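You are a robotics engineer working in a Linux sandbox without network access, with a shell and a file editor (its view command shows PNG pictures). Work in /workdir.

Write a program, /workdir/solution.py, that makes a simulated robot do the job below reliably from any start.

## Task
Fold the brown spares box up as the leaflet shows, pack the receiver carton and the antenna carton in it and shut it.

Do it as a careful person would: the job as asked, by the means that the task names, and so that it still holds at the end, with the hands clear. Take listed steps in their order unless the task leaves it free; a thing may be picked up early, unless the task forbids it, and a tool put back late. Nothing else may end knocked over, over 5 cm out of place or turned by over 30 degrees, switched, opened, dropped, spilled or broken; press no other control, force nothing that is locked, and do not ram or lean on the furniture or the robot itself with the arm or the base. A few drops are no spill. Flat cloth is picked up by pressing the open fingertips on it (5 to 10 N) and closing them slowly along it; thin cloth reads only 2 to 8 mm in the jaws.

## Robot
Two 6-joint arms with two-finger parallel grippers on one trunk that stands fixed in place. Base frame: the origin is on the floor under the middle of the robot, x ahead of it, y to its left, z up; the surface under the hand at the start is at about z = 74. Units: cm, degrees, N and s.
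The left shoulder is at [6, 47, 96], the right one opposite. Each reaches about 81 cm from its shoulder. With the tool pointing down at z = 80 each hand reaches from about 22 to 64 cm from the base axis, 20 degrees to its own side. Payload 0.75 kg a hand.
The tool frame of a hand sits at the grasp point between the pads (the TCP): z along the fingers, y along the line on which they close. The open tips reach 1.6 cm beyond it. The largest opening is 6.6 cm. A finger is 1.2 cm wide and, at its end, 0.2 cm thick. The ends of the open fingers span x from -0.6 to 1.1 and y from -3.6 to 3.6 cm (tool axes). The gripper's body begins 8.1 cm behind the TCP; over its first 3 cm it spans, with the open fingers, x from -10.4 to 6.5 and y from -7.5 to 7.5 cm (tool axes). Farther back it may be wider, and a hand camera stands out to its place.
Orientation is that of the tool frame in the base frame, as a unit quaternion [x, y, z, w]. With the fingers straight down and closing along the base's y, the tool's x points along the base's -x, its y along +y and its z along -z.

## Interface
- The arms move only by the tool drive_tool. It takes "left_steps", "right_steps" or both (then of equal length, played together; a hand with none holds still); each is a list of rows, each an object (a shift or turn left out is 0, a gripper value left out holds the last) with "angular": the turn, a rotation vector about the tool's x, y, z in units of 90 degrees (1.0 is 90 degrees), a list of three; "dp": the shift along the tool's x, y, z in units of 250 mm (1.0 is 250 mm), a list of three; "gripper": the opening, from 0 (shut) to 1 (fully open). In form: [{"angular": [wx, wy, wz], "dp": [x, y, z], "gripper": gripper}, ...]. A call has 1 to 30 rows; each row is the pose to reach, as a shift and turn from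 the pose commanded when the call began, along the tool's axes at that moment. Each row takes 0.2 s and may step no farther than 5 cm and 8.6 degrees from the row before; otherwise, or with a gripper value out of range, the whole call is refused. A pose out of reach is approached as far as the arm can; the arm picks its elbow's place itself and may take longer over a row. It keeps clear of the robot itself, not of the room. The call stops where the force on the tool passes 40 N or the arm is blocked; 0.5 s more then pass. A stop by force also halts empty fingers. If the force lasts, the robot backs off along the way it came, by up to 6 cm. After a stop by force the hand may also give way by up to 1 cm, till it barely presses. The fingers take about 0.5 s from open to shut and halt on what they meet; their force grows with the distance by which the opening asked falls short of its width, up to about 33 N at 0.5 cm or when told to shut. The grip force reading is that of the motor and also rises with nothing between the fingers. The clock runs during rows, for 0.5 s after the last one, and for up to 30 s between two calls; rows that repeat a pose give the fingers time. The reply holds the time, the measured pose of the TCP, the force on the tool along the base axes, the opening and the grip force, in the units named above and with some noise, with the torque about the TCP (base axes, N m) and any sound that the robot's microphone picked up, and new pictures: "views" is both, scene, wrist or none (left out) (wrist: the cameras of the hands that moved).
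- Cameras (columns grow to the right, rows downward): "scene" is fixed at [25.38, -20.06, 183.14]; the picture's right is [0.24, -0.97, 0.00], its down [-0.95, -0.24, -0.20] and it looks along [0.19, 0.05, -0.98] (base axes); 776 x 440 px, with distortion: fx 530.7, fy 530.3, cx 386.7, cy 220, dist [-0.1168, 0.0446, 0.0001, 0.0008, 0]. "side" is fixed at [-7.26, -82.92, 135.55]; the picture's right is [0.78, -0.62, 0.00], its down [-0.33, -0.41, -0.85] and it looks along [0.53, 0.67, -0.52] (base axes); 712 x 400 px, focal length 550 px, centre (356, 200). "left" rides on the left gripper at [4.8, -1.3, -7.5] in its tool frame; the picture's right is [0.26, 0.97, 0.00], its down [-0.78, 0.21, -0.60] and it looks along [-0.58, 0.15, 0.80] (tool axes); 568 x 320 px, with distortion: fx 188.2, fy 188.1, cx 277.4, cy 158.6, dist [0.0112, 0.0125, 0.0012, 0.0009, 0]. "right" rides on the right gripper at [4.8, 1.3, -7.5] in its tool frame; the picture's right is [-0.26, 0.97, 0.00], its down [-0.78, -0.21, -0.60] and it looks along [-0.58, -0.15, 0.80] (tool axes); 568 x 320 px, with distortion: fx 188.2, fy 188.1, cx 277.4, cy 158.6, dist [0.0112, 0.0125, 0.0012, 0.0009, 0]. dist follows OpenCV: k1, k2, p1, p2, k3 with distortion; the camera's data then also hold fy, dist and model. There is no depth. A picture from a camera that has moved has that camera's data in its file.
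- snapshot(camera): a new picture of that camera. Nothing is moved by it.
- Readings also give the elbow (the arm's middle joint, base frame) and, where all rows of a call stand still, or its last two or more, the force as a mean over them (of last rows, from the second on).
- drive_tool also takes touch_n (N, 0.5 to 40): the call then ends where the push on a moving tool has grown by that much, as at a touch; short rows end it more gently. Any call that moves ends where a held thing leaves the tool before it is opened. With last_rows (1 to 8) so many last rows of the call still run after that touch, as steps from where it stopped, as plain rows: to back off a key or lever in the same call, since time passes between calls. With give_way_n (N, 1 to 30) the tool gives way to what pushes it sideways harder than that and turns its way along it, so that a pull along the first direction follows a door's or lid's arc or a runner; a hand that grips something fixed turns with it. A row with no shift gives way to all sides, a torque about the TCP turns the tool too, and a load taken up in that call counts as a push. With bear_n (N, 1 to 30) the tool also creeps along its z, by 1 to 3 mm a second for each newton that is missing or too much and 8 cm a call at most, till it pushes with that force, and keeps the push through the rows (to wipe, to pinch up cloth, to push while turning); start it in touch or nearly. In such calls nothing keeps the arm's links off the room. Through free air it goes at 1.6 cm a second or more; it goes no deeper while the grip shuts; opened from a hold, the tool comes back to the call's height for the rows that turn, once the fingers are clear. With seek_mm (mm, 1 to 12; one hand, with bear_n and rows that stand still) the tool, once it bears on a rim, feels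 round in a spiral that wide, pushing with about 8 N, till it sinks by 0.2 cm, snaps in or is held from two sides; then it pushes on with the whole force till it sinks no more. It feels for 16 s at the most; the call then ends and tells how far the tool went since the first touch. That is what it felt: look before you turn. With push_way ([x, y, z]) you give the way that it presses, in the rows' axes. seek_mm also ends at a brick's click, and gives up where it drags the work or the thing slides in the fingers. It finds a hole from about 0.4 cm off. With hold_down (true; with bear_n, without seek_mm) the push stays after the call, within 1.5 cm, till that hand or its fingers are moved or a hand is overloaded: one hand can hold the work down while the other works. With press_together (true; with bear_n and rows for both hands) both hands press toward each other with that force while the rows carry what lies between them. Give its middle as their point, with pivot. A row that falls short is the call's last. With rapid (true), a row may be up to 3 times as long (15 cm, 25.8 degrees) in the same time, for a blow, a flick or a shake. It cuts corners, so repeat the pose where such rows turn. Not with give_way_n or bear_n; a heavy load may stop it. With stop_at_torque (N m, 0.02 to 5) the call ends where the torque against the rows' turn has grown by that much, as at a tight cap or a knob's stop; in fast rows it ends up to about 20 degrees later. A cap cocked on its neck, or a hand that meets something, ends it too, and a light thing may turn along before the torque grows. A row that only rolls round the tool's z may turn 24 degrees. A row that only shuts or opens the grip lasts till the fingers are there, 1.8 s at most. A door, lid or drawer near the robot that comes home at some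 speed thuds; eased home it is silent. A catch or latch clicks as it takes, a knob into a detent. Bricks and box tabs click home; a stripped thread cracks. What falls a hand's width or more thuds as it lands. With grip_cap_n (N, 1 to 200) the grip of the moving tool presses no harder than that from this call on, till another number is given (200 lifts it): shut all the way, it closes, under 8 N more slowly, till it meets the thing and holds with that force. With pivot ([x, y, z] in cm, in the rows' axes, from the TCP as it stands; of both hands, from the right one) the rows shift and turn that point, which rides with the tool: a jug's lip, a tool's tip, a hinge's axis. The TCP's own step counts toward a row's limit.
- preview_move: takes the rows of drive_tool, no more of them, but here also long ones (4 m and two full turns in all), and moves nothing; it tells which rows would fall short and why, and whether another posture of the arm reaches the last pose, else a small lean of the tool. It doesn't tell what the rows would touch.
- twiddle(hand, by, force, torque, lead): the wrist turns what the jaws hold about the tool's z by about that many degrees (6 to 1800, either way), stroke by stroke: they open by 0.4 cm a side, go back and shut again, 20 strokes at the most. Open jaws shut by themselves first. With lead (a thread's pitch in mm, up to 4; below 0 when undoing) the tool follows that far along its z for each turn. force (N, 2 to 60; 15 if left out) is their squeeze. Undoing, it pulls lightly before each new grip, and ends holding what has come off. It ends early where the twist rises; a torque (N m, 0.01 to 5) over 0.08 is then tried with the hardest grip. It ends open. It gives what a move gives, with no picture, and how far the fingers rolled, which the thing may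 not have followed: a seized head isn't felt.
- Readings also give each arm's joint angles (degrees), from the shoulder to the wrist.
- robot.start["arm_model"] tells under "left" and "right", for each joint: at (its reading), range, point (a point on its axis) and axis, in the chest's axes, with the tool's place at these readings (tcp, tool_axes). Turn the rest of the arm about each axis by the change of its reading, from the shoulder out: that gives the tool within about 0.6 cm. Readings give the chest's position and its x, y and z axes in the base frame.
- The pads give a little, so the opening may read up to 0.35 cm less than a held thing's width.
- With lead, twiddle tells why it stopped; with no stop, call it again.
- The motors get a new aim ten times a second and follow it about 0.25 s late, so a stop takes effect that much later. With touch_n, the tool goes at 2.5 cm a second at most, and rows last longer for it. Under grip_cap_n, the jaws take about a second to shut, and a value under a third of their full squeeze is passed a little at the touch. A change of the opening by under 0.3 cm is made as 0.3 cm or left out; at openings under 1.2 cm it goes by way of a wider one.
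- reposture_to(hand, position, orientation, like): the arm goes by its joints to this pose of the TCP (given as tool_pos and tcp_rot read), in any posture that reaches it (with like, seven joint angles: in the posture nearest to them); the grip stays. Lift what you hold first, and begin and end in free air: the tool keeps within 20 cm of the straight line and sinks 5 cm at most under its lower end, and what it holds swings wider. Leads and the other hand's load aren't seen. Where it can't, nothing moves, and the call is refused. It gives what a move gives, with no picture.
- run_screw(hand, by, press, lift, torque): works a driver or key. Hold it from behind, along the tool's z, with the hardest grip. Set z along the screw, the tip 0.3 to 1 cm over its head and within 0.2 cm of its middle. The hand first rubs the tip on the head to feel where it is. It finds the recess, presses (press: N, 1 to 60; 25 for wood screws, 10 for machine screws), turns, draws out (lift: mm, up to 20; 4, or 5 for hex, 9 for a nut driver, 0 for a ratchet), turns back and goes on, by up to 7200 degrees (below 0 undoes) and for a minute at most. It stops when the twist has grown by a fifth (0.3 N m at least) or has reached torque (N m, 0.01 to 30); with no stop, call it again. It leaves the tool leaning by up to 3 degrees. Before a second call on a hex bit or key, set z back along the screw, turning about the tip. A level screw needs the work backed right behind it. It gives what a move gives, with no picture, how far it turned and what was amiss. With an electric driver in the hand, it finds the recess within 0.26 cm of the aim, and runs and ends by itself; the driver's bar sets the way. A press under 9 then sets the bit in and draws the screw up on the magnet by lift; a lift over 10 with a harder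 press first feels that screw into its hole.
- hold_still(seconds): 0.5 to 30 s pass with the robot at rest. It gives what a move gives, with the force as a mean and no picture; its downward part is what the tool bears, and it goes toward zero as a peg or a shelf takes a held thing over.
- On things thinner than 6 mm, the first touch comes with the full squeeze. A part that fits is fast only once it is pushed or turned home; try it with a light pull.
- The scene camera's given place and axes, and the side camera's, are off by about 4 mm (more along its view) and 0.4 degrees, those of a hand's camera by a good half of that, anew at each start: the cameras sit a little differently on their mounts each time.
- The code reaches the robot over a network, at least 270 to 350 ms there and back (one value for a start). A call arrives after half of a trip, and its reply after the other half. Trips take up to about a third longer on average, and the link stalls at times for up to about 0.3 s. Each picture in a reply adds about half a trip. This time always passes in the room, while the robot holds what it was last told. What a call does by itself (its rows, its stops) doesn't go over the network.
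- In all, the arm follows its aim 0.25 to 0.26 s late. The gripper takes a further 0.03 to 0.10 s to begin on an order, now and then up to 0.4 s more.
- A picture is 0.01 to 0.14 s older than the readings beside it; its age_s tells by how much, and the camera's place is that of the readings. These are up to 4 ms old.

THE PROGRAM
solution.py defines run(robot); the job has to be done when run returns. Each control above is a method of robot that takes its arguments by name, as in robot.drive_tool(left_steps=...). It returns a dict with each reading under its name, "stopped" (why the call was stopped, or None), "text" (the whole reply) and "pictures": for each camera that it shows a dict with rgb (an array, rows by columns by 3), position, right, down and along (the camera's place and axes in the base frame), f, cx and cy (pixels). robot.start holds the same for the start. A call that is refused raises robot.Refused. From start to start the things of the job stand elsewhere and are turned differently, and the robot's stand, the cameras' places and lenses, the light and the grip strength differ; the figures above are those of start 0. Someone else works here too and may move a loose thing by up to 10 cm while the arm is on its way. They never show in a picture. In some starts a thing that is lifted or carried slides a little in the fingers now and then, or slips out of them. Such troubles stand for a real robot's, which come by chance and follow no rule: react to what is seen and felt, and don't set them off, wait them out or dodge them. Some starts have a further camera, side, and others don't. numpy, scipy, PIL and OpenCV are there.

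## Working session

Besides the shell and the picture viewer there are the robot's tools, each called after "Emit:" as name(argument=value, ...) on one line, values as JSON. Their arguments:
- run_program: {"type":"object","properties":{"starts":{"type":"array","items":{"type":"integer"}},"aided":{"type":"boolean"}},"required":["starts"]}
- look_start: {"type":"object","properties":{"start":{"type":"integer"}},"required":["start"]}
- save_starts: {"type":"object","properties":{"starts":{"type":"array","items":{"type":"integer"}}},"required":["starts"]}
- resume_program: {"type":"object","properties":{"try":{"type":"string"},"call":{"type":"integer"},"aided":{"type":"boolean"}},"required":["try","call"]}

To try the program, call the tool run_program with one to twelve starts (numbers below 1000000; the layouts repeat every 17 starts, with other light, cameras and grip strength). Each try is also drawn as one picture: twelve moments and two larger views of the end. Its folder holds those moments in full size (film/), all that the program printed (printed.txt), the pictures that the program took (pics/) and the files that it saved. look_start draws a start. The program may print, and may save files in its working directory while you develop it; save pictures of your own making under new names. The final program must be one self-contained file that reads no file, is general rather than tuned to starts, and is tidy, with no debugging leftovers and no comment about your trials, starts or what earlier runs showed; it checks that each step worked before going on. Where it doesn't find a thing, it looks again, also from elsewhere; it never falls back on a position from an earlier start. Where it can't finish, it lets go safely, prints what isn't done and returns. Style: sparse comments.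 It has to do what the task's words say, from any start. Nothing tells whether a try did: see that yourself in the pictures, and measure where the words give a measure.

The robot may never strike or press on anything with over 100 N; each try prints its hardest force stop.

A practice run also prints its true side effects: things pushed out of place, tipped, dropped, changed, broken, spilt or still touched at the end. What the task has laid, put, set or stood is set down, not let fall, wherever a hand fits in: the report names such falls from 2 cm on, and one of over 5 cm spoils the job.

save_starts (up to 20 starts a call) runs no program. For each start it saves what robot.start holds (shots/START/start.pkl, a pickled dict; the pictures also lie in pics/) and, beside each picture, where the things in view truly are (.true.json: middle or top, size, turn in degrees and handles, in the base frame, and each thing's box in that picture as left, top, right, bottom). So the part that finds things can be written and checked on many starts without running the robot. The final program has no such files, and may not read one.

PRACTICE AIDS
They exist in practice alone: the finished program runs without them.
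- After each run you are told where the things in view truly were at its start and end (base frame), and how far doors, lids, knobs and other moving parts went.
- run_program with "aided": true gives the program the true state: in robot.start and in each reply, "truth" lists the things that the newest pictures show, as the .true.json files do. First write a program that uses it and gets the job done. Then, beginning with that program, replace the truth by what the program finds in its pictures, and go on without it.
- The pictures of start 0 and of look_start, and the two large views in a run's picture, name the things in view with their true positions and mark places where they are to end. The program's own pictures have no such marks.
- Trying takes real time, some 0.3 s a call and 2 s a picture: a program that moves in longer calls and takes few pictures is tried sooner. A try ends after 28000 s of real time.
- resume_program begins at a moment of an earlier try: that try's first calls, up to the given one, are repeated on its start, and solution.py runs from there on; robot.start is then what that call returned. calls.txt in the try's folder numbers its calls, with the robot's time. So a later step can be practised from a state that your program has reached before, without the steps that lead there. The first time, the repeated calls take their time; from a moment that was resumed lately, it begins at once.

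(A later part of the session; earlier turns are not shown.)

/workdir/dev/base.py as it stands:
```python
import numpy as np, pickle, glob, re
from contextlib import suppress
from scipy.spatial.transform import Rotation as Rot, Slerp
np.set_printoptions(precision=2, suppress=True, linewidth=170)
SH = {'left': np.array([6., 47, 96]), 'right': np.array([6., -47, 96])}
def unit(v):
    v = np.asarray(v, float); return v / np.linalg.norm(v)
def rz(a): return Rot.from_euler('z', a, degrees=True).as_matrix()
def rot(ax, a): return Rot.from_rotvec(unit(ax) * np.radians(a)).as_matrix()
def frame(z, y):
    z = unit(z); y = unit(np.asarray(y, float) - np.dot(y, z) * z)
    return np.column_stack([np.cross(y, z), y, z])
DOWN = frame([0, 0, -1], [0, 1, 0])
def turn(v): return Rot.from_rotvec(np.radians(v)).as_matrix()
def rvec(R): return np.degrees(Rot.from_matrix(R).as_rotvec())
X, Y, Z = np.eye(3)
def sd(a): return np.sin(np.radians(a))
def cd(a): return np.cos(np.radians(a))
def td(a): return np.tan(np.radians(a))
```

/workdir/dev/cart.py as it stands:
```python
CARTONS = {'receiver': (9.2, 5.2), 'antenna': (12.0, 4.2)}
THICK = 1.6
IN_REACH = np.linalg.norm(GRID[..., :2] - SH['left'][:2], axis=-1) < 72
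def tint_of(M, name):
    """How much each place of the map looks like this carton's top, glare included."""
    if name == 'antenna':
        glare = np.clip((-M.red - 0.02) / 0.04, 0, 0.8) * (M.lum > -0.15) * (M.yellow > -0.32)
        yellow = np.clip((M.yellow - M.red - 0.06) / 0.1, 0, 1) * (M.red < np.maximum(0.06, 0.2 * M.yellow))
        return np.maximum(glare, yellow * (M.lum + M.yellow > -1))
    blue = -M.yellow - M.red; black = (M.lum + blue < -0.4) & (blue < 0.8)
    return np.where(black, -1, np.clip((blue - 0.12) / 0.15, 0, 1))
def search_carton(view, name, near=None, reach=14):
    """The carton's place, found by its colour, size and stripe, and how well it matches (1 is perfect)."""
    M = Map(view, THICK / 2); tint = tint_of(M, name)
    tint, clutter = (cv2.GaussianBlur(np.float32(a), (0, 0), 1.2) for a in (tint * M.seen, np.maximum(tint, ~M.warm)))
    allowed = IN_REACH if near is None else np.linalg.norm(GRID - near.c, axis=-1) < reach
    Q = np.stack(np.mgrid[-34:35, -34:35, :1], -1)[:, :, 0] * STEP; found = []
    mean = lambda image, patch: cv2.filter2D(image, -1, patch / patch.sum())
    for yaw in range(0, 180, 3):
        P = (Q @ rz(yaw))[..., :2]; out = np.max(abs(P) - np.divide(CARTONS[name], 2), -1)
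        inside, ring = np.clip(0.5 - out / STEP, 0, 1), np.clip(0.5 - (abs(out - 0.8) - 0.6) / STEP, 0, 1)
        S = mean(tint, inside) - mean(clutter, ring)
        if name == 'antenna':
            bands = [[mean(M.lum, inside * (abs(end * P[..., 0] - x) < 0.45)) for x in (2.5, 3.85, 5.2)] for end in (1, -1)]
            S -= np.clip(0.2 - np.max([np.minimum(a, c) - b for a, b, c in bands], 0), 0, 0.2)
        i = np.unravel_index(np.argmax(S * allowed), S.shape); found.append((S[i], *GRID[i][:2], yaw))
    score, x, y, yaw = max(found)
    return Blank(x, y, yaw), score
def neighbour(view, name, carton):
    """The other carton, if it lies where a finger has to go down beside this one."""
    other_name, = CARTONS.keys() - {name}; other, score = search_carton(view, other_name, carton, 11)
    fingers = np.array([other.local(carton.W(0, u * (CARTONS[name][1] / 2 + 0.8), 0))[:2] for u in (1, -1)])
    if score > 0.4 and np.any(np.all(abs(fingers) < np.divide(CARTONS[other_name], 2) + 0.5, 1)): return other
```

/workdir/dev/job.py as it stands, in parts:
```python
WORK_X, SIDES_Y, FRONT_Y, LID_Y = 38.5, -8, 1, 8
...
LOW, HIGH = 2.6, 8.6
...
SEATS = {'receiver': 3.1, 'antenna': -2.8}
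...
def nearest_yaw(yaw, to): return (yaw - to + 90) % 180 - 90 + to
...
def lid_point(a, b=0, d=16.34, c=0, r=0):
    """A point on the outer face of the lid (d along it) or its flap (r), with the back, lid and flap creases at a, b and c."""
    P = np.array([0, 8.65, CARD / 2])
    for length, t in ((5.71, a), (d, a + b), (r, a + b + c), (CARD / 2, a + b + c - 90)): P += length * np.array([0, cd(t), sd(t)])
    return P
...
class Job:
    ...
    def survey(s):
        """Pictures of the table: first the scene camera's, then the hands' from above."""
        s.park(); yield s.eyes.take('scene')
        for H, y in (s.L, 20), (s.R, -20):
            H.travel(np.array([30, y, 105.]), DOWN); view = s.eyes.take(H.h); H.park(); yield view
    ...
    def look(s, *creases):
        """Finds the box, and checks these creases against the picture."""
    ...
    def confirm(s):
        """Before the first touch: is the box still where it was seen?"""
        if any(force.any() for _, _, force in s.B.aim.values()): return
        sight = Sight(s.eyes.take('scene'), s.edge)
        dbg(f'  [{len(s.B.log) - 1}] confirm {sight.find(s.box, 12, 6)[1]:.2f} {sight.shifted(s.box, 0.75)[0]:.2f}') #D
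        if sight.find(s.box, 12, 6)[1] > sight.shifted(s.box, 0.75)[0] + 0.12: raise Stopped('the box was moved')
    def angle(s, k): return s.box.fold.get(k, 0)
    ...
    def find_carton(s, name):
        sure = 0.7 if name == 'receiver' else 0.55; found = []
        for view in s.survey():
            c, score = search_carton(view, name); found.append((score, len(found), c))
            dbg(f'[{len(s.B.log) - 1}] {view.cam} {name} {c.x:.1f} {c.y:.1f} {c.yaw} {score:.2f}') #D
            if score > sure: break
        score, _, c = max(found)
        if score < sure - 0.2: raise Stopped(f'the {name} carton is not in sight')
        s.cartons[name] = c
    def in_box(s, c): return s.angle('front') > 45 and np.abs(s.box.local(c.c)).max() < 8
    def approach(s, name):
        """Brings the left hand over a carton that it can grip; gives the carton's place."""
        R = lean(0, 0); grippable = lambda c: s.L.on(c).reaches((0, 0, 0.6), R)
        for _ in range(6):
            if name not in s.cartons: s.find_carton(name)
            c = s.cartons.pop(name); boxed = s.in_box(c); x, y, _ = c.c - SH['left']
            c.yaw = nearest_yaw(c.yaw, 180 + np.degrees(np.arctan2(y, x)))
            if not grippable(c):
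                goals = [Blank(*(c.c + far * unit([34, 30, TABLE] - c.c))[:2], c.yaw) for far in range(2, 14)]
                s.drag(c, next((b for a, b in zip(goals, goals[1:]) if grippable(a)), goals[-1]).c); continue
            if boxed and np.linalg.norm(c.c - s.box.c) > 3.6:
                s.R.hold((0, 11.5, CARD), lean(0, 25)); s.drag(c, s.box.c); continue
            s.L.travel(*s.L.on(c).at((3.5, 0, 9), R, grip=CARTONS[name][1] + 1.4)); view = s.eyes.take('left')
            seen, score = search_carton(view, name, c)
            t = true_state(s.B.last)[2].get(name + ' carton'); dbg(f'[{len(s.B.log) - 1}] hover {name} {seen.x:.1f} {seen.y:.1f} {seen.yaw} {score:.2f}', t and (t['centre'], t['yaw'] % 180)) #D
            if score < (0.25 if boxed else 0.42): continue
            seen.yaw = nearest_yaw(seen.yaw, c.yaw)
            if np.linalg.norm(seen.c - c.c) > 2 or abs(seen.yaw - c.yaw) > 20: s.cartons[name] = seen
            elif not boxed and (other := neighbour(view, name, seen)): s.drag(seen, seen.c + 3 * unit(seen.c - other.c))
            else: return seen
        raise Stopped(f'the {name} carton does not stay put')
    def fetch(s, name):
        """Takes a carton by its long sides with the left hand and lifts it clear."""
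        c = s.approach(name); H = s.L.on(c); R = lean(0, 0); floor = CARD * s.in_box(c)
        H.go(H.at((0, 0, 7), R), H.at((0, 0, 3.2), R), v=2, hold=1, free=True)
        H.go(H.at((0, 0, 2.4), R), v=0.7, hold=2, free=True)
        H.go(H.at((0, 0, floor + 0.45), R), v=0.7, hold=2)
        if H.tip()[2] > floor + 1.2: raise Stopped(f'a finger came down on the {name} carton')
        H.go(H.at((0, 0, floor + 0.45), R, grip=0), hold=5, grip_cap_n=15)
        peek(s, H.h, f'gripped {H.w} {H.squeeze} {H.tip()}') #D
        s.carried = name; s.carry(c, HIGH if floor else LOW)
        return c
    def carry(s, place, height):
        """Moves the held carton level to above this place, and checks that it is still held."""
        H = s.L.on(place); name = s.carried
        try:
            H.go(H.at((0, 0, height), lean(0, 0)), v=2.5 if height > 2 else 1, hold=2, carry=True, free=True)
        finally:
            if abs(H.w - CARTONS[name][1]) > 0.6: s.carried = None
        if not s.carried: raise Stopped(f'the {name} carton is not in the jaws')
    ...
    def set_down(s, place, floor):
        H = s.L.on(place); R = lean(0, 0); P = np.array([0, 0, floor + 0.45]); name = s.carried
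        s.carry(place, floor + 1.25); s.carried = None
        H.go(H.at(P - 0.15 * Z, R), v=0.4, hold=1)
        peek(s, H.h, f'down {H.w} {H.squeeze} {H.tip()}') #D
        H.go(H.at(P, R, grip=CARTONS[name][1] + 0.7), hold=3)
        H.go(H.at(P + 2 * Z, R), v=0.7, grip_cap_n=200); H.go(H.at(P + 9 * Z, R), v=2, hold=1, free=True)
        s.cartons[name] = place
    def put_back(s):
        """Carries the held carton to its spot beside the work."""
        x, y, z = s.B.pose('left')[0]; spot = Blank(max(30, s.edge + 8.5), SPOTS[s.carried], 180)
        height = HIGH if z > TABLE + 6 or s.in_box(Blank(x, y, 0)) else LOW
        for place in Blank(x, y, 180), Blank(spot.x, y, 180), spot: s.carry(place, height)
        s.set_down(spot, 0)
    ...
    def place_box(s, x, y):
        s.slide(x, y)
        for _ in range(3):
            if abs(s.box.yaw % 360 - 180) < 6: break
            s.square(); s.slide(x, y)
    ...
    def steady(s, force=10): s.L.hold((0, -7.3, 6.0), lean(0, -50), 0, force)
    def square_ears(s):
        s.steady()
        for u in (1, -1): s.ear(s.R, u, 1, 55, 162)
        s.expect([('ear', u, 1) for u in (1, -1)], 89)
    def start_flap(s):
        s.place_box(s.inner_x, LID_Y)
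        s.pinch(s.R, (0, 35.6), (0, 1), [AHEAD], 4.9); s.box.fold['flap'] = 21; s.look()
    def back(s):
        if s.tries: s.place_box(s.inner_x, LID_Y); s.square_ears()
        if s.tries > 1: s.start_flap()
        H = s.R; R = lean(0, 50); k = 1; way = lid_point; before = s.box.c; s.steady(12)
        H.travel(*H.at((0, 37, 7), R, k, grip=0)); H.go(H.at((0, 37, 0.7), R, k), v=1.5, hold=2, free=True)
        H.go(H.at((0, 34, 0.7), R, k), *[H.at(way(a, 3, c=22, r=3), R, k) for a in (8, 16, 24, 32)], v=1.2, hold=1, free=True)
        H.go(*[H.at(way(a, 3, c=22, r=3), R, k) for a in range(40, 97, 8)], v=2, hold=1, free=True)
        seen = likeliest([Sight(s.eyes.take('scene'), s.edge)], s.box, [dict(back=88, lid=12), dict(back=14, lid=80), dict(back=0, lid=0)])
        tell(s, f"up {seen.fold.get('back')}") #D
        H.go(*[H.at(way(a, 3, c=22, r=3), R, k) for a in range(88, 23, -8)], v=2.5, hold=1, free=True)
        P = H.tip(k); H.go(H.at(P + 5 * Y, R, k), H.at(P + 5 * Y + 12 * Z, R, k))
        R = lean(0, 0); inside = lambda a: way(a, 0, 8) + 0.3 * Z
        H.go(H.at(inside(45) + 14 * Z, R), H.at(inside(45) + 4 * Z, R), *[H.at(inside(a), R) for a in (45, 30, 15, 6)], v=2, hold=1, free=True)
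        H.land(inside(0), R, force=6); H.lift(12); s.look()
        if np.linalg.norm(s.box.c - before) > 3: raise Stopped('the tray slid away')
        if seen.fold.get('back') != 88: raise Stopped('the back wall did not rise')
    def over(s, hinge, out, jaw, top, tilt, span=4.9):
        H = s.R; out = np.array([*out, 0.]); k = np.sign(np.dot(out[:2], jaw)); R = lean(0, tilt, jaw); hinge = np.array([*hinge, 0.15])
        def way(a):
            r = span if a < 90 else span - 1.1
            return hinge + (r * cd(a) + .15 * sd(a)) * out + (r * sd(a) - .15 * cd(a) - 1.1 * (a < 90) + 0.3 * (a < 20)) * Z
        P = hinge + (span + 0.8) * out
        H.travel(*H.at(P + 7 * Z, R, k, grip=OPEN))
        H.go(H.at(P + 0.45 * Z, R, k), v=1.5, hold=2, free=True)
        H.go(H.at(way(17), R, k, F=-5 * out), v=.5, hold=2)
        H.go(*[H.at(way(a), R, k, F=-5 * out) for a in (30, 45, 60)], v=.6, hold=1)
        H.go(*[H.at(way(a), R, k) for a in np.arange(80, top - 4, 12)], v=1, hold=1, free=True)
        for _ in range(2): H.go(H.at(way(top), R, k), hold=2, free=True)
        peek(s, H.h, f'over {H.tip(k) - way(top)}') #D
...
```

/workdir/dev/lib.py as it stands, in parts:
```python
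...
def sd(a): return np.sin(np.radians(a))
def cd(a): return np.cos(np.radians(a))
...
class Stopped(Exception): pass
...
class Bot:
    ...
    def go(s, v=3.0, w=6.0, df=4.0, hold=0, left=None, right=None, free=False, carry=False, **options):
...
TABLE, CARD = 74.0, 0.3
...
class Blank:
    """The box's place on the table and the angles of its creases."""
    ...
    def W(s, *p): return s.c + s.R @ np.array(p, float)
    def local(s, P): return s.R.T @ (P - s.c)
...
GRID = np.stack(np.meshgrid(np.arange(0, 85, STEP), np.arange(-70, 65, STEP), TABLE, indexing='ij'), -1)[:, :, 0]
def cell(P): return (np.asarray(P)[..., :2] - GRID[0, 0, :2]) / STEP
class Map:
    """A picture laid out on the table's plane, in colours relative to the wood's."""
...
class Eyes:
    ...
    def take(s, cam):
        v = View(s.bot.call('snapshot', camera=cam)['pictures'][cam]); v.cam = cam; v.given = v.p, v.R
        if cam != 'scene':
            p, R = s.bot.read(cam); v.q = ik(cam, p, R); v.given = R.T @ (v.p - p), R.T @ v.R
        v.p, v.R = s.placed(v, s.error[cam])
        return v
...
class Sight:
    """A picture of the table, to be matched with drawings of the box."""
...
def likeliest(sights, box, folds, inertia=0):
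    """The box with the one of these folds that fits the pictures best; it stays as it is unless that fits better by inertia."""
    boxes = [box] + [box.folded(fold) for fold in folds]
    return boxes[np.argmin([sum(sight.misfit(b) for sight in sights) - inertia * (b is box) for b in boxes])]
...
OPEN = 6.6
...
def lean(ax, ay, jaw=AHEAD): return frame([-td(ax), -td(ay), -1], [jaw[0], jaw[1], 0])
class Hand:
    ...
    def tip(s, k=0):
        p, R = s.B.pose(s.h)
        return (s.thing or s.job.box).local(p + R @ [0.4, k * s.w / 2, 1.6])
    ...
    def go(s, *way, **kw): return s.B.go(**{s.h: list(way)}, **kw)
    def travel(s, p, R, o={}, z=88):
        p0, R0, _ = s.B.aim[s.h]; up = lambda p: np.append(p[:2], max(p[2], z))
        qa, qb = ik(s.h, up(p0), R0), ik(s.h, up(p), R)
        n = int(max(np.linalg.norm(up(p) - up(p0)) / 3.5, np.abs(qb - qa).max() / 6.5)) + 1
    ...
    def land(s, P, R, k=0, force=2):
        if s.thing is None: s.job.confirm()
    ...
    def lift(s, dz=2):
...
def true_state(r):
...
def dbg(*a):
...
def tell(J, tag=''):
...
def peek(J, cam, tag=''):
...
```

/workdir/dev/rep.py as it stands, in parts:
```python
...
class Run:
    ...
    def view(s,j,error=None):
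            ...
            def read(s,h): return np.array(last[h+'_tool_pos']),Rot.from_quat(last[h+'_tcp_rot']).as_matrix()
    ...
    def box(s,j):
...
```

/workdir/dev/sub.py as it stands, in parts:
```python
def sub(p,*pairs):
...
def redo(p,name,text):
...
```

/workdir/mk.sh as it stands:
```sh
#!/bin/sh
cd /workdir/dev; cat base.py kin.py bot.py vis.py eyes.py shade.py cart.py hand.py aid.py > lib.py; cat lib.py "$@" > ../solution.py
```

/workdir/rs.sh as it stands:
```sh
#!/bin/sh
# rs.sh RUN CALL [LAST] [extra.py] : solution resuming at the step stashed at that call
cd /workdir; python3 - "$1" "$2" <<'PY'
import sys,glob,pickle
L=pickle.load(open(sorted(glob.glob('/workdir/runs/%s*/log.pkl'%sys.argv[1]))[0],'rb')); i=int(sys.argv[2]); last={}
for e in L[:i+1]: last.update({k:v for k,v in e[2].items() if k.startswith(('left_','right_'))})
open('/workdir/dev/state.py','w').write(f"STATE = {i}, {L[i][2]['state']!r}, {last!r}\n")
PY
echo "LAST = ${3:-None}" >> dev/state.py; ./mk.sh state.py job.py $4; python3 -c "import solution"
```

```bash
cd /workdir && cat dev/eyes.py; cat dev/vis.py; python3 dev/rep.py 070_start30 2 673 681 702 678 || python3 -c "
import sys; sys.path.insert(0,'dev')
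from rep import *
r=Run('070_start30'); print([(j,c) for j,(c,f) in r.pics.items() if j>670])"
```

```text
STEP = 0.25
GRID = np.stack(np.meshgrid(np.arange(0, 85, STEP), np.arange(-70, 65, STEP), TABLE, indexing='ij'), -1)[:, :, 0]
def cell(P): return (np.asarray(P)[..., :2] - GRID[0, 0, :2]) / STEP
class Map:
    """A picture laid out on the table's plane, in colours relative to the wood's."""
    def __init__(s, view, height=0):
        uv = view.project(GRID + height * Z).astype(np.float32)
        rgb = cv2.remap(cv2.GaussianBlur(view.rgb, (0, 0), 0.7), uv[..., 0], uv[..., 1], cv2.INTER_LINEAR)
        s.seen = rgb.sum(-1) > 0; L = np.log(rgb + 8)
        C = np.stack([np.log(rgb[..., 0] + rgb[..., 1] + 20), L[..., 0] - L[..., 1], L[..., 1] - L[..., 2]], -1)
        pool = C[s.seen & (abs(GRID[..., 0] - 42) < 12) & (abs(GRID[..., 1]) < 50)]
        s.lum, s.red, s.yellow = (C - np.median(pool[pool[:, 0] >= np.percentile(pool[:, 0], 65)], 0)).transpose(2, 0, 1)
        s.warm = s.seen & (abs(s.red) < 0.2) & (abs(s.yellow) < 0.2) & (s.lum > -0.8)
SPREAD = {'scene': [.4] * 6, 'left': [.2] * 3 + [.25] * 3 + [1.5, .4, .4, 3, 3, 3] + [1, 1, .5]}
SPREAD['right'] = SPREAD['left']
class Eyes:
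    """The cameras, with the errors of their mounts and of the arms' joints."""
    def __init__(s, bot):
        s.bot = bot; s.error = {c: np.zeros(len(p)) for c, p in SPREAD.items()}; s.marks = []; s.places = []
    def placed(s, v, e):
        if v.cam == 'scene': return v.given[0] + e[:3], v.given[1] @ turn(e[3:])
        p, R = true_pose(v.cam, v.q, e[6:])
        return p + R @ (v.given[0] + e[:3]), R @ turn(e[3:6]) @ v.given[1]
    def take(s, cam):
        v = View(s.bot.call('snapshot', camera=cam)['pictures'][cam]); v.cam = cam; v.given = v.p, v.R
        if cam != 'scene':
            p, R = s.bot.read(cam); v.q = ik(cam, p, R); v.given = R.T @ (v.p - p), R.T @ v.R
        v.p, v.R = s.placed(v, s.error[cam])
        return v
    def calibrate(s, views, box):
        """Fits the errors to these views of the flat blank, and to earlier ones; returns the blank's place."""
        marks = []; s.places.append([box.x, box.y, box.yaw]); i = len(s.places) - 1
        for v in views:
            P, uv, n, r = aim_camera(v, box, 0 if v.cam == 'scene' else 3 if s.error[v.cam].any() else 8)
            if len(r) > 45: marks.append((v, i, (P - box.c) @ box.R, uv, n))
        s.adjust(s.marks + marks, 6)
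        box = Blank(*s.places[i]); marks = []
        for v in views:
            v.p, v.R = s.placed(v, s.error[v.cam])
            P, T, N = box.place(box.outline(v.p)); uv, n, ok = v.find_edges(P, T, N, 3)
            marks.append((v, i, (P[ok] - box.c) @ box.R, uv[ok], n[ok]))
        s.marks += marks; r = s.adjust(s.marks, 1.2)
        for h in SH: s.bot.correct(h, s.error[h][6:])
        dbg('calibrated', [len(m[2]) for m in marks], np.mean(abs(r) < 1).round(2), s.error['left'][6:], s.error['right'][6:])
        return Blank(*s.places[i])
    def adjust(s, marks, scale):
        def unpack(x): return dict(zip(SPREAD, np.split(x[:36], [6, 21]))), start + x[36:].reshape(-1, 3)
        def residual(x):
            error, places = unpack(x); out = []
            for v, i, P, uv, n in marks:
                b = Blank(*places[i])
                out.append(np.sum((v.project(P @ b.R.T + b.c, *s.placed(v, error[v.cam])) - uv) * n, 1))
            return np.concatenate(out) / 2
        start = np.array(s.places)
        x, r = solve(residual, np.concatenate([*s.error.values(), 0 * start.ravel()]),
                     np.concatenate([*SPREAD.values(), 3 + 0 * start.ravel()]), scale / 2, 6)
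        s.error, places = unpack(x); s.places = list(places)
        return 2 * r
import cv2
from scipy.ndimage import map_coordinates
TABLE, CARD = 74.0, 0.3
def mirror(poly, u, v=1): return [(u * x, v * y) for x, y in poly]
def band(w0, y0, w1, y1): return [(w0, y0), (w1, y1), (-w1, y1), (-w0, y0)]
# Flat blank: name -> (parent, outline); an outline's last and first corner span its crease.
PANELS = {'base': (None, band(8.15, -8.7, 8.15, 8.65)),
          'front': ('base', band(8.15, -8.7, 8.15, -14.38)), 'top': ('front', band(7.75, -14.38, 7.75, -15.1)),
          'inner': ('top', band(7.75, -15.1, 7.5, -20.6)), 'back': ('base', band(8.15, 8.65, 8.15, 14.36)),
          'lid': ('back', band(7.7, 14.36, 7.7, 30.7)), 'flap': ('lid', band(7.2, 30.7, 6.1, 35.6))}
for u in (1, -1):
    PANELS['side', u] = 'base', mirror([(8.15, -8.35), (13.85, -8.35), (13.85, 8.35), (8.15, 8.35)], u)
    PANELS['wing', u] = 'lid', mirror([(7.7, 15.1), (9.7, 16.2), (11.4, 18.3), (12.6, 20.4), (12.6, 28.1), (7.7, 29.9)], u)
    for v in (1, -1):
        PANELS['ear', u, v] = ('side', u), mirror([(8.45, 8.35), (8.45, 14.3), (12.7, 14.3), (13.65, 12.3), (13.65, 8.35)], u, v)
def rim(poly):
    """Per edge of a convex outline: start, end and outward normal."""
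    a = np.array([(*c, 0.) for c in poly]); b = np.roll(a, -1, 0)
    n = np.cross(b - a, Z); n /= np.linalg.norm(n, axis=1)[:, None]
    return a, b, n * np.sign(np.sum(n * (a - a.mean(0)), 1))[:, None]
RIMS = {k: rim(poly) for k, (_, poly) in PANELS.items()}
def covers(k, Q, margin=0):
    a, _, n = RIMS[k]
    return np.all(Q @ n.T - np.sum(a * n, 1) < margin, -1)
def rim_points(k, step=0.6):
    """Place, direction and outward normal of points round a panel."""
    out = []
    for a, b, n in zip(*RIMS[k]):
        m = int(np.linalg.norm(b - a) / step)
        P = a + (b - a) * ((np.arange(m) + 0.5) / max(m, 1))[:, None]
        if k == 'inner' and n[1] < -0.9: P[(abs(P[:, 0]) > 2.9) & (abs(P[:, 0]) < 6), 1] -= 0.3
        out += [(p, unit(b - a), n) for p in P]
    return np.array(out).reshape(-1, 3, 3)
BORDERS = {k: rim_points(k) for k in PANELS}
class Blank:
    """The box's place on the table and the angles of its creases."""
    def __init__(s, x, y, yaw, fold=None): s.x, s.y, s.yaw, s.fold = x, y, yaw, dict(fold or {})
    @property
    def c(s): return np.array([s.x, s.y, TABLE])
    @property
    def R(s): return rz(s.yaw)
    def W(s, *p): return s.c + s.R @ np.array(p, float)
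    def local(s, P): return s.R.T @ (P - s.c)
    def moved(s, P): return Blank(*s.W(*P)[:2], s.yaw, s.fold)
    def folded(s, fold): return Blank(s.x, s.y, s.yaw, {**s.fold, **fold})
    def frames(s):
        F = {'base': (s.R, s.c + CARD / 2 * Z)}
        for k, (parent, _) in PANELS.items():
            if parent:
                a, _, n = RIMS[k]; R, t = F[parent]
                H = rot(np.cross(Z, n[-1]), s.fold.get(k, 0))
                F[k] = R @ H, t + R @ (a[0] - H @ a[0])
        return F
    def depth(s, eye, P, F, skip=None):
        """For the rays from the eye through P: the nearest panel's distance, with P at 1."""
        best = np.full(len(P), np.inf)
        for k, (R, t) in F.items():
            if k == skip: continue
            e, d = R.T @ (eye - t), (P - eye) @ R
            m = -e[2] / np.where(abs(d[:, 2]) < 1e-9, 1e-9, d[:, 2])
            best = np.where((m > 0) & (m < best) & covers(k, e + m[:, None] * d), m, best)
        return best
    def outline(s, eye):
        """Points (panel, flat place, along, outward) of the edges that are seen against the table."""
        F = s.frames(); out = []
        for k in PANELS:
            R, t = F[k]; P, T, N = BORDERS[k].transpose(1, 0, 2)
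            ray = P - R.T @ (eye - t); side = np.cross(ray, T)
            side *= np.sign(np.sum(side * N, 1))[:, None] / np.linalg.norm(side, axis=1)[:, None]
            P = P + np.sign(side[:, 2:]) * Z * CARD / 2
            seen = np.all([np.isinf(s.depth(eye, (P + d * side) @ R.T + t, F, k)) for d in (0.1, 0.6)], 0)
            out += [(k, P[seen], T[seen], side[seen])]
        return out
    def place(s, edges):
        F = s.frames()
        return [np.vstack([e[i] @ F[e[0]][0].T + (F[e[0]][1] if i == 1 else 0) for e in edges]) for i in (1, 2, 3)]
class View:
    def __init__(s, pic):
        s.rgb = np.asarray(pic['rgb'])[..., :3].astype(np.float32)
        s.p = np.array(pic['position'], float)
        s.R = Rot.from_matrix(np.column_stack([pic['right'], pic['down'], pic['along']])).as_matrix()
        s.f = np.array([pic['f'], pic.get('fy', pic['f'])]); s.c = np.array([pic['cx'], pic['cy']])
        s.dist = np.zeros(5) if pic.get('dist') is None else np.array(pic['dist'], float)
        s.lum = np.log(cv2.GaussianBlur(s.rgb[..., 0] + s.rgb[..., 1], (0, 0), 0.7) + 20)
        s.dim = np.percentile(s.lum, 75) - 0.95
    def project(s, P, p=None, R=None):
        Q = (P - (s.p if p is None else p)) @ (s.R if R is None else R)
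        z = np.maximum(Q[..., 2], 0.3 * np.linalg.norm(Q, axis=-1)); x, y = Q[..., 0] / z, Q[..., 1] / z
        k1, k2, p1, p2, k3 = s.dist; r = x * x + y * y; k = 1 + r * (k1 + r * (k2 + r * k3))
        x, y = x * k + 2 * p1 * x * y + p2 * (r + 2 * x * x), y * k + p1 * (r + 2 * y * y) + 2 * p2 * x * y
        return np.stack([x, y], -1) * s.f + s.c
    def sample(s, img, uv):
        return map_coordinates(img, [uv[..., 1], uv[..., 0]], order=1, cval=np.nan)
    def normals(s, P, T, N):
        uv = s.project(P); t = s.project(P + 0.05 * T) - uv; t /= np.linalg.norm(t, axis=1)[:, None] + 1e-9
        n = t[:, ::-1] * [1, -1]
        return uv, t, n * np.sign(np.sum(n * (s.project(P + 0.05 * N) - uv), 1))[:, None]
    def find_edges(s, P, T, N, reach):
        """Where the picture steps from card to brighter table near each point: pixel, normal, found."""
        uv, t, n = s.normals(P, T, N); d = np.arange(-reach - 3, reach + 3.1, 0.5)
        line = uv[:, None] + d[:, None] * n[:, None]
        L = np.mean([s.sample(s.lum, line + a * t[:, None]) for a in (-1.5, 0, 1.5)], 0)
        rise = np.nan_to_num(L[:, 8:-4] - L[:, 4:-8]); lo, hi = L[:, :-12], L[:, 12:]
        rise[~((hi - lo > 0.02) & (lo > s.dim))] = 0
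        i = np.clip(np.argmax(np.minimum(rise, 0.25) + 0.1 * rise - 0.03 * abs(d[6:-6]) / reach, 1), 1, rise.shape[1] - 2)
        a, b, c = (rise[np.arange(len(i)), i + j] for j in (-1, 0, 1))
        shift = d[6:-6][i] + 0.25 * np.clip((a - c) / np.minimum(a - 2 * b + c, -1e-6), -2, 2)
        return uv + shift[:, None] * n, n, (b > 0.035) & (a > 0) & (c > 0)
def solve(residual, x, prior, scale, rounds=4):
    """Robust Gauss-Newton; prior holds each unknown's spread about zero."""
    for _ in range(rounds):
        r = residual(x); J = np.column_stack([(residual(x + 1e-3 * e) - r) / 1e-3 for e in np.eye(len(x))])
        w = 1 / (1 + (r / scale) ** 2) ** 2
        x = x - np.linalg.solve(J.T @ (J * w[:, None]) + np.diag(1 / prior ** 2), J.T @ (w * r) + x / prior ** 2)
    return x, residual(x)
def aim_camera(view, box, search=8):
    """Corrects the view's pose till the known blank lies where it is seen; returns the points that fit."""
    P, T, N = box.place(box.outline(view.p)); R0 = view.R
    if search:
        blur = cv2.GaussianBlur(view.lum, (0, 0), 2); best = -1
        uv, t, n = view.normals(P, T, N)
        for a in np.arange(-search, search + 0.1, 1):
            for b in np.arange(-search, search + 0.1, 1):
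                for c in (-search / 2, 0, search / 2):
                    R = R0 @ turn([a, b, c]); uv = view.project(P, R=R)
                    step = np.nan_to_num(view.sample(blur, uv + 3 * n) - view.sample(blur, uv - 3 * n))
                    score = np.sum(np.clip(step, -0.12, 0.12) * (abs(step) < 0.6))
                    if score > best: best, view.R = score, R
    for reach in (8, 6, 4, 3, 2):
        P, T, N = box.place(box.outline(view.p))
        uv, n, ok = view.find_edges(P, T, N, reach); P, uv, n = P[ok], uv[ok], n[ok]
        x, r = solve(lambda x: np.sum((view.project(P, view.p + x[:3], view.R @ turn(x[3:])) - uv) * n, 1),
                     np.zeros(6), np.array([1, 1, 1, 3, 3, 3.]), reach / 2)
        view.p, view.R = view.p + x[:3], view.R @ turn(x[3:])
    ok = abs(r) < 1.2
    return P[ok], uv[ok], n[ok], r[ok]
```

View /workdir/a.png

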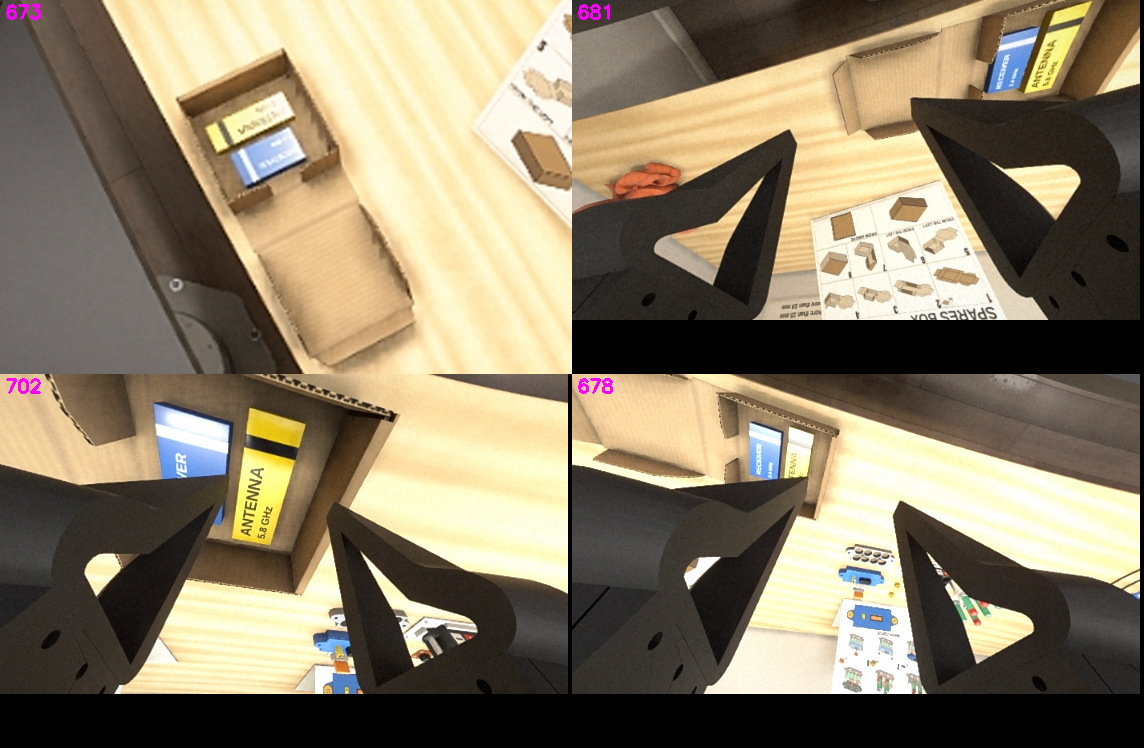

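```bash
cd /workdir && cat dev/sub.py && cat > /tmp/p.py <<'EOF'
import sys; sys.path.insert(0,'/workdir/dev')
from sub import *
sub('cart.py',
"""def search_carton(view, name, near=None, reach=14):""", """def search_carton(view, name, box, near=None, reach=14):""",
"""    M = Map(view, THICK / 2); tint = tint_of(M, name)
    tint, clutter = (cv2.GaussianBlur(np.float32(a), (0, 0), 1.2) for a in (tint * M.seen, np.maximum(tint, ~M.warm)))""",
"""    M = Map(view, THICK / 2); tint = tint_of(M, name); plain = M.warm | box.holds(GRID, 9.5)
    tint, clutter = (cv2.GaussianBlur(np.float32(a), (0, 0), 1.2) for a in (tint * M.seen, np.maximum(tint, ~plain)))""",
"def neighbour(view, name, carton):", "def neighbour(view, name, box, carton):",
"search_carton(view, other_name, carton, 11)", "search_carton(view, other_name, box, carton, 11)")
sub('vis.py', "    def moved(s, P):", """    def holds(s, P, half=8):
        \"\"\"Whether the tray stands and these places lie within it.\"\"\"
        return (s.fold.get('front', 0) > 45) & (abs((P - s.c) @ s.R).max(-1) < half)
    def moved(s, P):""")
EOF
python3 /tmp/p.py && ./mk.sh job.py && cat > dev/t_inbox.py <<'EOF'
import sys; sys.path.insert(0,'/workdir/dev')
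from rep import *
import re
for d in sorted(glob.glob('/workdir/runs/06[1-6]*')+glob.glob('/workdir/runs/07*')):
    if not os.path.exists(d+'/dbg.txt'): continue
    T=open(d+'/dbg.txt').read().split('\n'); js=[int(re.match(r'\[(\d+)',a)[1]) for a,b in zip(T,T[1:]) if b.startswith('  carton')]
    if not js: continue
    r=Run(os.path.basename(d)); out=[]
    extra=[678,681,702] if d.endswith('070_start30') else []
    for j in js+extra:
        try: v=r.view(j)
        except Exception as e: continue
        b=r.box(j); TT=true_state(r.L[j][2])[2]; o=[]
        for n in CARTONS:
            c,s=search_carton(v,n,b,b,8); t=TT.get(n+' carton'); ins=t and b.holds(np.array(t['centre']))
            o.append(f"{n[0]}{'+' if ins else '-'} {s:.2f}"+(f" e{np.linalg.norm(c.c[:2]-t['centre'][:2]):.1f}" if ins else ''))
        out.append(f'{j}: '+' '.join(o))
    print(os.path.basename(d),' | '.join(out))
EOF
python3 dev/t_inbox.py
```

```text
def sub(p,*pairs):
    t=open('/workdir/dev/'+p).read()
    for a,b in zip(pairs[::2],pairs[1::2]):
        assert a in t,(p,a); t=t.replace(a,b)
    open('/workdir/dev/'+p,'w').write(t)
def redo(p,name,text):
    import re
    t=open('/workdir/dev/'+p).read(); ind=re.match(' *',text)[0]
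    m=re.search(r'^%sdef %s\(.*?(?=^ {0,%d}\S|\Z)'%(ind,name,len(ind)),t,re.S|re.M); assert m,name
    open('/workdir/dev/'+p,'w').write(t[:m.start()]+text+t[m.end():])
061_start46 745: r+ 0.86 e0.2 a- 0.04 | 764: r+ 0.85 e0.0 a+ 0.83 e0.0
062_start18 747: r+ 0.84 e0.7 a- 0.01 | 766: r+ 0.84 e0.6 a+ 0.78 e0.5
062_start23 791: r+ 0.84 e0.7 a- 0.04 | 810: r+ 0.83 e0.7 a+ 0.77 e0.6
063_start26 657: r+ 0.85 e0.1 a- 0.25 | 676: r+ 0.84 e0.1 a+ 0.63 e0.2
064_start22 581: r+ 0.86 e0.2 a- 0.09 | 600: r+ 0.85 e0.2 a+ 0.71 e0.2
064_start27 657: r+ 0.86 e0.4 a- 0.27 | 676: r+ 0.83 e0.5 a+ 0.66 e0.5
066_start19 631: r+ 0.86 e0.4 a- 0.19 | 651: r+ 0.84 e0.2 a+ 0.69 e0.3
066_start20 629: r+ 0.84 e0.5 a- 0.00 | 649: r+ 0.84 e0.5 a+ 0.72 e0.6
066_start24 632: r+ 0.87 e0.6 a- 0.15 | 652: r+ 0.85 e0.6 a+ 0.61 e0.6
066_start38 687: r+ 0.86 e0.4 a- 0.02 | 707: r+ 0.85 e0.6 a+ 0.76 e0.4
070_start28 659: r+ 0.83 e0.6 a- 0.03 | 679: r+ 0.82 e0.6 a+ 0.69 e0.6
070_start30 653: r+ 0.86 e0.6 a- 0.16 | 673: r+ 0.85 e0.6 a+ 0.32 e0.8 | 717: r+ 0.84 e0.7 a+ 0.33 e0.9 | 678: r+ 0.73 e0.4 a+ 0.27 e1.0 | 681: r+ 0.84 e0.9 a+ 0.72 e1.1 | 702: r+ 0.16 e2.4 a+ 0.80 e0.7
070_start31 648: r+ 0.85 e0.6 a- 0.01 | 668: r+ 0.86 e0.6 a+ 0.79 e0.5
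```

```bash
cd /workdir && cat > /tmp/q.py <<'EOF'
import sys; sys.path.insert(0,'/workdir/dev')
from rep import *
for run,j in (('070_start30',673),('066_start24',652),('063_start26',676),('070_start31',668),('062_start18',766),('064_start27',676)):
    r=Run(run); v=r.view(j); b=r.box(j); M=Map(v,0.8); print(run)
    for y,xs in ((-2.6,(-5,-2,0,2,5)),(3.2,(-3,0,3)),(-6,(-5,0,5)),(6.5,(0,))):
        print('  ',y,*[np.round([a[tuple(np.int32(cell(b.W(x,y,0))))] for a in (M.lum,M.red,M.yellow)],2) for x in xs])
EOF
python3 /tmp/q.py
```

```text
070_start30
   -2.6 [ 0.01 -0.02 -0.15] [-0.07  0.01 -0.01] [-0.14  0.03  0.1 ] [-0.19 -0.    0.17] [-0.02 -0.02  0.18]
   3.2 [-0.05 -0.07 -0.24] [-0.16 -0.12 -0.31] [-0.07 -0.09 -0.26]
   -6 [-0.48  0.13  0.12] [-0.41  0.12  0.19] [-0.54  0.15  0.24]
   6.5 [-0.41  0.14  0.08]
066_start24
   -2.6 [-0.15 -0.03  0.35] [-0.09 -0.03  0.11] [-0.12  0.    0.07] [-0.07 -0.05 -0.01] [ 0.04 -0.09 -0.23]
   3.2 [ 0.02 -0.11 -0.25] [-0.27 -0.2  -0.47] [-0.06 -0.12 -0.31]
   -6 [-0.57  0.12  0.12] [-0.53  0.12  0.07] [-0.65  0.12  0.06]
   6.5 [-0.58  0.1   0.  ]
063_start26
   -2.6 [ 0.1  -0.11  0.14] [ 0.11 -0.13 -0.03] [ 0.11 -0.13 -0.2 ] [ 0.11 -0.13 -0.22] [ 0.04 -0.11 -0.02]
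   3.2 [ 0.08 -0.15 -0.25] [ 0.11 -0.14 -0.23] [ 0.08 -0.14 -0.26]
   -6 [-0.58  0.07  0.06] [-0.53  0.06  0.05] [-0.63  0.06  0.07]
   6.5 [-0.44  0.05 -0.01]
070_start31
   -2.6 [ 0.01 -0.07  0.32] [-0.11 -0.05  0.26] [-0.08 -0.04  0.22] [-0.03 -0.09  0.15] [ 0.06 -0.1   0.11]
   3.2 [-0.57 -0.38 -0.63] [-0.5  -0.32 -0.6 ] [-0.06 -0.16 -0.39]
   -6 [-0.54  0.12  0.07] [-0.49  0.12  0.06] [-0.53  0.12  0.05]
   6.5 [-0.31  0.08  0.  ]
062_start18
   -2.6 [ 0.07 -0.04  0.58] [ 0.09 -0.08  0.51] [ 0.09 -0.08  0.45] [ 0.03 -0.08  0.39] [-0.07 -0.05  0.38]
   3.2 [-0.54 -0.4  -0.6 ] [-0.53 -0.38 -0.59] [ 0.04 -0.17 -0.33]
   -6 [-0.56  0.08  0.05] [-0.54  0.07  0.11] [-0.66  0.08  0.05]
   6.5 [-0.46  0.05 -0.  ]
064_start27
   -2.6 [ 0.03 -0.1   0.05] [ 0.09 -0.11 -0.15] [ 0.12 -0.13 -0.26] [ 0.12 -0.13 -0.25] [ 0.12 -0.11  0.02]
   3.2 [ 0.08 -0.15 -0.31] [ 0.12 -0.13 -0.26] [ 0.04 -0.16 -0.33]
   -6 [-0.57  0.08  0.03] [-0.54  0.07  0.06] [-0.67  0.08  0.03]
   6.5 [-0.48  0.05  0.  ]
```

```bash
cd /workdir && cat > /tmp/p.py <<'EOF'
import sys; sys.path.insert(0,'/workdir/dev')
from sub import *
sub('cart.py',
"def tint_of(M, name):", "def tint_of(M, name, tray):",
"""        return np.maximum(glare, yellow * (M.lum + M.yellow > -1))""",
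"""        pale = 0.8 * (tray & (M.lum > -0.27) & (M.red < 0.045) & (M.yellow > -0.2))
        return np.max([glare, pale, yellow * (M.lum + M.yellow > -1)], 0)""",
"tint = tint_of(M, name);", "tint = tint_of(M, name, box.holds(GRID, 7.5));")
sub('job.py',
"c, score = search_carton(view, name); found", "c, score = search_carton(view, name, s.box); found",
"    def in_box(s, c): return s.angle('front') > 45 and np.abs(s.box.local(c.c)).max() < 8\n", "",
"boxed = s.in_box(c)", "boxed = s.box.holds(c.c)",
"search_carton(view, name, c)", "search_carton(view, name, s.box, c)",
"if score < (0.25 if boxed else 0.42): continue", "if score < 0.42: continue",
"neighbour(view, name, seen)", "neighbour(view, name, s.box, seen)",
"floor = CARD * s.in_box(c)", "floor = CARD * s.box.holds(c.c)",
"s.in_box(Blank(x, y, 0))", "s.box.holds([x, y, TABLE])")
redo('job.py','pack','''    def seated(s, name):
        for view in s.survey():
            c, score = search_carton(view, name, s.box, s.box.moved(SEATS[name] * Y), 2)
            t = true_state(s.B.last)[2].get(name + ' carton'); dbg(f'  [{len(s.B.log) - 1}] carton', view.cam, s.box.local(c.c), c.yaw, round(score, 2), t and (s.box.local(t['centre']), round(t['yaw'] - s.box.yaw), t['tilt'])) #D
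            if score > 0.45 and abs(nearest_yaw(c.yaw, s.box.yaw) - s.box.yaw) < 25: return True
    def pack(s, name):
        at = lambda y: s.box.moved(y * Y); seat = SEATS[name]
        if s.tries and s.seated(name): return
        if not s.box.holds(s.fetch(name).c):
            s.carry(at(-16), LOW); s.confirm(); s.carry(at(-16), HIGH)
        s.carry(at(seat), HIGH); s.set_down(at(seat), CARD); s.look(); del s.cartons[name]
        if not s.seated(name): raise Stopped(f'the {name} carton is not in its place')
''')
redo('job.py','back','''    def back(s):
        """Raises the back wall by the flap, pulling the lid taut so that its own crease stays straight, and lays it down again."""
        if s.tries: s.place_box(s.inner_x, LID_Y); s.square_ears()
        if s.tries > 1:
            with suppress(Stopped): s.start_flap()
        H = s.R; R = lean(0, 50); before = s.box.c; s.steady(14)
        under = lambda a, **more: H.at(lid_point(a, 3, c=22, r=3), R, -1, **more)
        taut = lambda a, pull=3, **more: H.at(lid_point(a, 0, c=22, r=3), lean(0, min(50, 68 - a)), F=pull * (cd(a) * Y + sd(a) * Z), **more)
        H.travel(*H.at((0, 37, 7), R, -1, grip=5)); H.go(H.at((0, 37, 0.7), R, -1), v=1.5, hold=2, free=True)
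        H.go(H.at((0, 34, 0.7), R, -1), under(5), v=1.2, hold=1, free=True)
        peek(s, H.h, 'under') #D
        H.go(taut(12, 0, grip=0, n=5), hold=4)
        peek(s, H.h, f'gripped {H.w} {H.squeeze} {H.tip() - lid_point(12, 0, c=22, r=3)}') #D
        H.go(*map(taut, (14, 20, 26, 32, 38)), v=1.2, hold=1)
        peek(s, 'scene', f'taut {H.w} {H.squeeze} {H.tip() - lid_point(38, 0, c=22, r=3)} {s.B.last["right_wrist_force"]}') #D
        H.go(taut(38, 0), under(40, grip=OPEN), hold=1)
        H.go(*map(under, range(48, 97, 8)), v=2, hold=1, free=True)
        seen = likeliest([Sight(s.eyes.take('scene'), s.edge)], s.box, [dict(back=88, lid=12), dict(back=14, lid=80), dict(back=0, lid=0)])
        tell(s, f"up {seen.fold.get('back')}") #D
        H.go(*map(under, range(88, 23, -8)), v=2.5, hold=1, free=True)
        P = H.tip(-1); H.go(H.at(P + 7 * Y, R, -1), H.at(P + 7 * Y + 12 * Z, R, -1, grip=0))
        peek(s, 'scene', 'rest') #D
        R = lean(0, 0); inside = lambda a: lid_point(a, 0, 8) + 0.3 * Z
        H.go(H.at(inside(45) + 14 * Z, R), H.at(inside(45) + 4 * Z, R), *[H.at(inside(a), R) for a in (45, 30, 15, 6)], v=2, hold=1, free=True)
        H.land(inside(0), R, force=6); H.lift(12); s.look()
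        if np.linalg.norm(s.box.c - before) > 3: raise Stopped('the tray slid away')
        if seen.fold.get('back') != 88: raise Stopped('the back wall did not rise')
''')
EOF
python3 /tmp/p.py && ./mk.sh job.py && python3 dev/t_inbox.py; grep -n 'in_box' dev/job.py
```

```text
061_start46 745: r+ 0.86 e0.2 a- 0.04 | 764: r+ 0.85 e0.0 a+ 0.83 e0.0
062_start18 747: r+ 0.84 e0.7 a- 0.11 | 766: r+ 0.84 e0.6 a+ 0.78 e0.5
062_start23 791: r+ 0.84 e0.7 a- 0.05 | 810: r+ 0.83 e0.7 a+ 0.77 e0.6
063_start26 657: r+ 0.85 e0.1 a- 0.24 | 676: r+ 0.84 e0.1 a+ 0.68 e0.2
064_start22 581: r+ 0.86 e0.2 a- 0.29 | 600: r+ 0.85 e0.2 a+ 0.71 e0.2
064_start27 657: r+ 0.86 e0.4 a- 0.32 | 676: r+ 0.83 e0.5 a+ 0.66 e0.5
066_start19 631: r+ 0.86 e0.4 a- 0.31 | 651: r+ 0.84 e0.2 a+ 0.69 e0.4
066_start20 629: r+ 0.84 e0.5 a- 0.37 | 649: r+ 0.84 e0.5 a+ 0.72 e0.6
066_start24 632: r+ 0.87 e0.6 a- 0.16 | 652: r+ 0.85 e0.6 a+ 0.63 e0.6
066_start38 687: r+ 0.86 e0.4 a- 0.05 | 707: r+ 0.85 e0.6 a+ 0.76 e0.4
070_start28 659: r+ 0.83 e0.6 a- 0.27 | 679: r+ 0.82 e0.6 a+ 0.69 e0.6
070_start30 653: r+ 0.86 e0.6 a- 0.20 | 673: r+ 0.85 e0.6 a+ 0.71 e0.7 | 717: r+ 0.84 e0.7 a+ 0.70 e0.6 | 678: r+ 0.73 e0.4 a+ 0.47 e0.5 | 681: r+ 0.84 e0.9 a+ 0.72 e1.1 | 702: r+ 0.16 e2.4 a+ 0.80 e0.7
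070_start31 648: r+ 0.85 e0.6 a- 0.01 | 668: r+ 0.86 e0.6 a+ 0.80 e0.5
```

```bash
cd /workdir && ./rs.sh 070_start25 453
```

```text
(no output)
```

Emit:
resume_program(try="runs/070_start25", call=453, aided=true)

```text
start 25: the program ran to its end; ended at 1678 s after 246 calls; force stops 0; side effects: none; picture: runs/071_start25/film.png
truly, at the start (base frame, cm): brown spares box middle [35.1, -14.1, 74.1], turned -164.0 degrees; receiver carton middle [30.6, 17.0, 74.8], turned -62.0 degrees; brown spares box inside top [35.1, -14.3, 74.3], turned -164.0 degrees; antenna carton middle [41.8, 20.4, 74.8], turned -101.0 degrees; brown spares box right side middle [24.5, -17.2, 74.1], turned to -0.0 degrees (shut 90.0, open 0.0); brown spares box inner wall middle [30.1, 3.0, 74.1], turned to -0.0 degrees (shut 90.0, open 0.0); brown spares box back wall middle [38.3, -25.2, 74.1], turned to -0.0 degrees (shut 90.0, open 0.0); brown spares box front wall middle [31.8, -3.1, 74.1], turned to -0.0 degrees (shut 90.0, open 0.0); brown spares box right back ear middle [27.7, -28.0, 74.1], turned to 0.0 degrees (shut 90.0, open 0.0); brown spares box right front ear middle [21.4, -6.4, 74.1], turned to -0.0 degrees (shut 90.0, open 0.0); brown spares box wall top middle [30.9, 0.0, 74.1], turned to -0.0 degrees (shut 90.0, open 0.0); brown spares box left side middle [45.6, -11.0, 74.1], turned to -0.0 degrees (shut 90.0, open 0.0); brown spares box left front ear middle [42.5, -0.2, 74.1], turned to -0.0 degrees (shut 90.0, open 0.0); brown spares box left back ear middle [48.8, -21.9, 74.1], turned to 0.0 degrees (shut 90.0, open 0.0); brown spares box lid middle [41.4, -35.8, 74.1], turned to 0.0 degrees (shut 90.0, open 0.0); brown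 spares box right lid wing middle [31.9, -38.9, 74.1], turned to 0.0 degrees (shut 90.0, open 0.0)
truly, at the end (base frame, cm): brown spares box middle [38.6, 7.3, 74.1], turned -180.0 degrees; receiver carton middle [38.1, 4.2, 75.1], turned -1.0 degrees; brown spares box inside top [38.6, 7.1, 74.3], turned -180.0 degrees; antenna carton middle [37.8, 10.2, 75.1], turned -1.0 degrees; grey cell spacer middle [49.0, 38.5, 75.0], turned -90.0 degrees; brown spares box wall top middle [38.6, 15.7, 79.9], turned to 88.4 degrees (shut 90.0, open 0.0); brown spares box right front ear middle [33.4, 15.6, 77.0], turned to 89.6 degrees (shut 90.0, open 0.0); brown spares box front wall middle [38.6, 16.0, 77.0], turned to 89.5 degrees (shut 90.0, open 0.0); cell holder middle [51.0, 57.0, 79.4], turned -90.0 degrees; brown spares box inner wall middle [38.6, 15.3, 77.1], turned to 90.8 degrees (shut 90.0, open 0.0); brown spares box lid flap middle [38.6, 14.8, 76.9], turned to 85.6 degrees (shut 90.0, open 0.0); brown spares box left front ear middle [43.9, 15.7, 77.0], turned to 89.6 degrees (shut 90.0, open 0.0); blue pack lid middle [57.7, 38.5, 75.7], turned -90.0 degrees; gold thumb nut middle [59.2, 50.8, 74.6], turned -90.0 degrees; orange t-shirt middle [43.3, -77.2, 78.0], its own corners (two of the hem, then the upper outer ends) [[44.3, -65.5, 74.2], [45.2, -78.3, 74.2], [32.9, -67.1, 74.2], [50.4, -69.9, 74.1]], the middle of its top edge [40.9, -90.6, 74.5], 13% lying open; brown spares box right side middle [30.5, 7.3, 77.0], turned to 89.6 degrees (shut 90.0, open 0.0)
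truly, parts that move: brown spares box right side turns from 90 (shut) to 0 (open) degrees: -0 at the start, -0 to 135.5 on the way, 89.6 at the end; brown spares box inner wall turns from 90 (shut) to 0 (open) degrees: -0 at the start, -0 to 109.7 on the way, 90.8 at the end; brown spares box back wall turns from 90 (shut) to 0 (open) degrees: -0 at the start, -4.8 to 90.4 on the way, 87.9 at the end; brown spares box front wall turns from 90 (shut) to 0 (open) degrees: -0 at the start, -0.4 to 90.5 on the way, 89.5 at the end; brown spares box right back ear turns from 90 (shut) to 0 (open) degrees: 0 at the start, -2.2 to 160.8 on the way, 89.5 at the end; brown spares box right front ear turns from 90 (shut) to 0 (open) degrees: -0 at the start, -2.2 to 148.3 on the way, 89.6 at the end; brown spares box wall top turns from 90 (shut) to 0 (open) degrees: -0 at the start, -0.2 to 88.8 on the way, 88.4 at the end; brown spares box left side turns from 90 (shut) to 0 (open) degrees: -0 at the start, -0 to 134.4 on the way, 89.6 at the end
```

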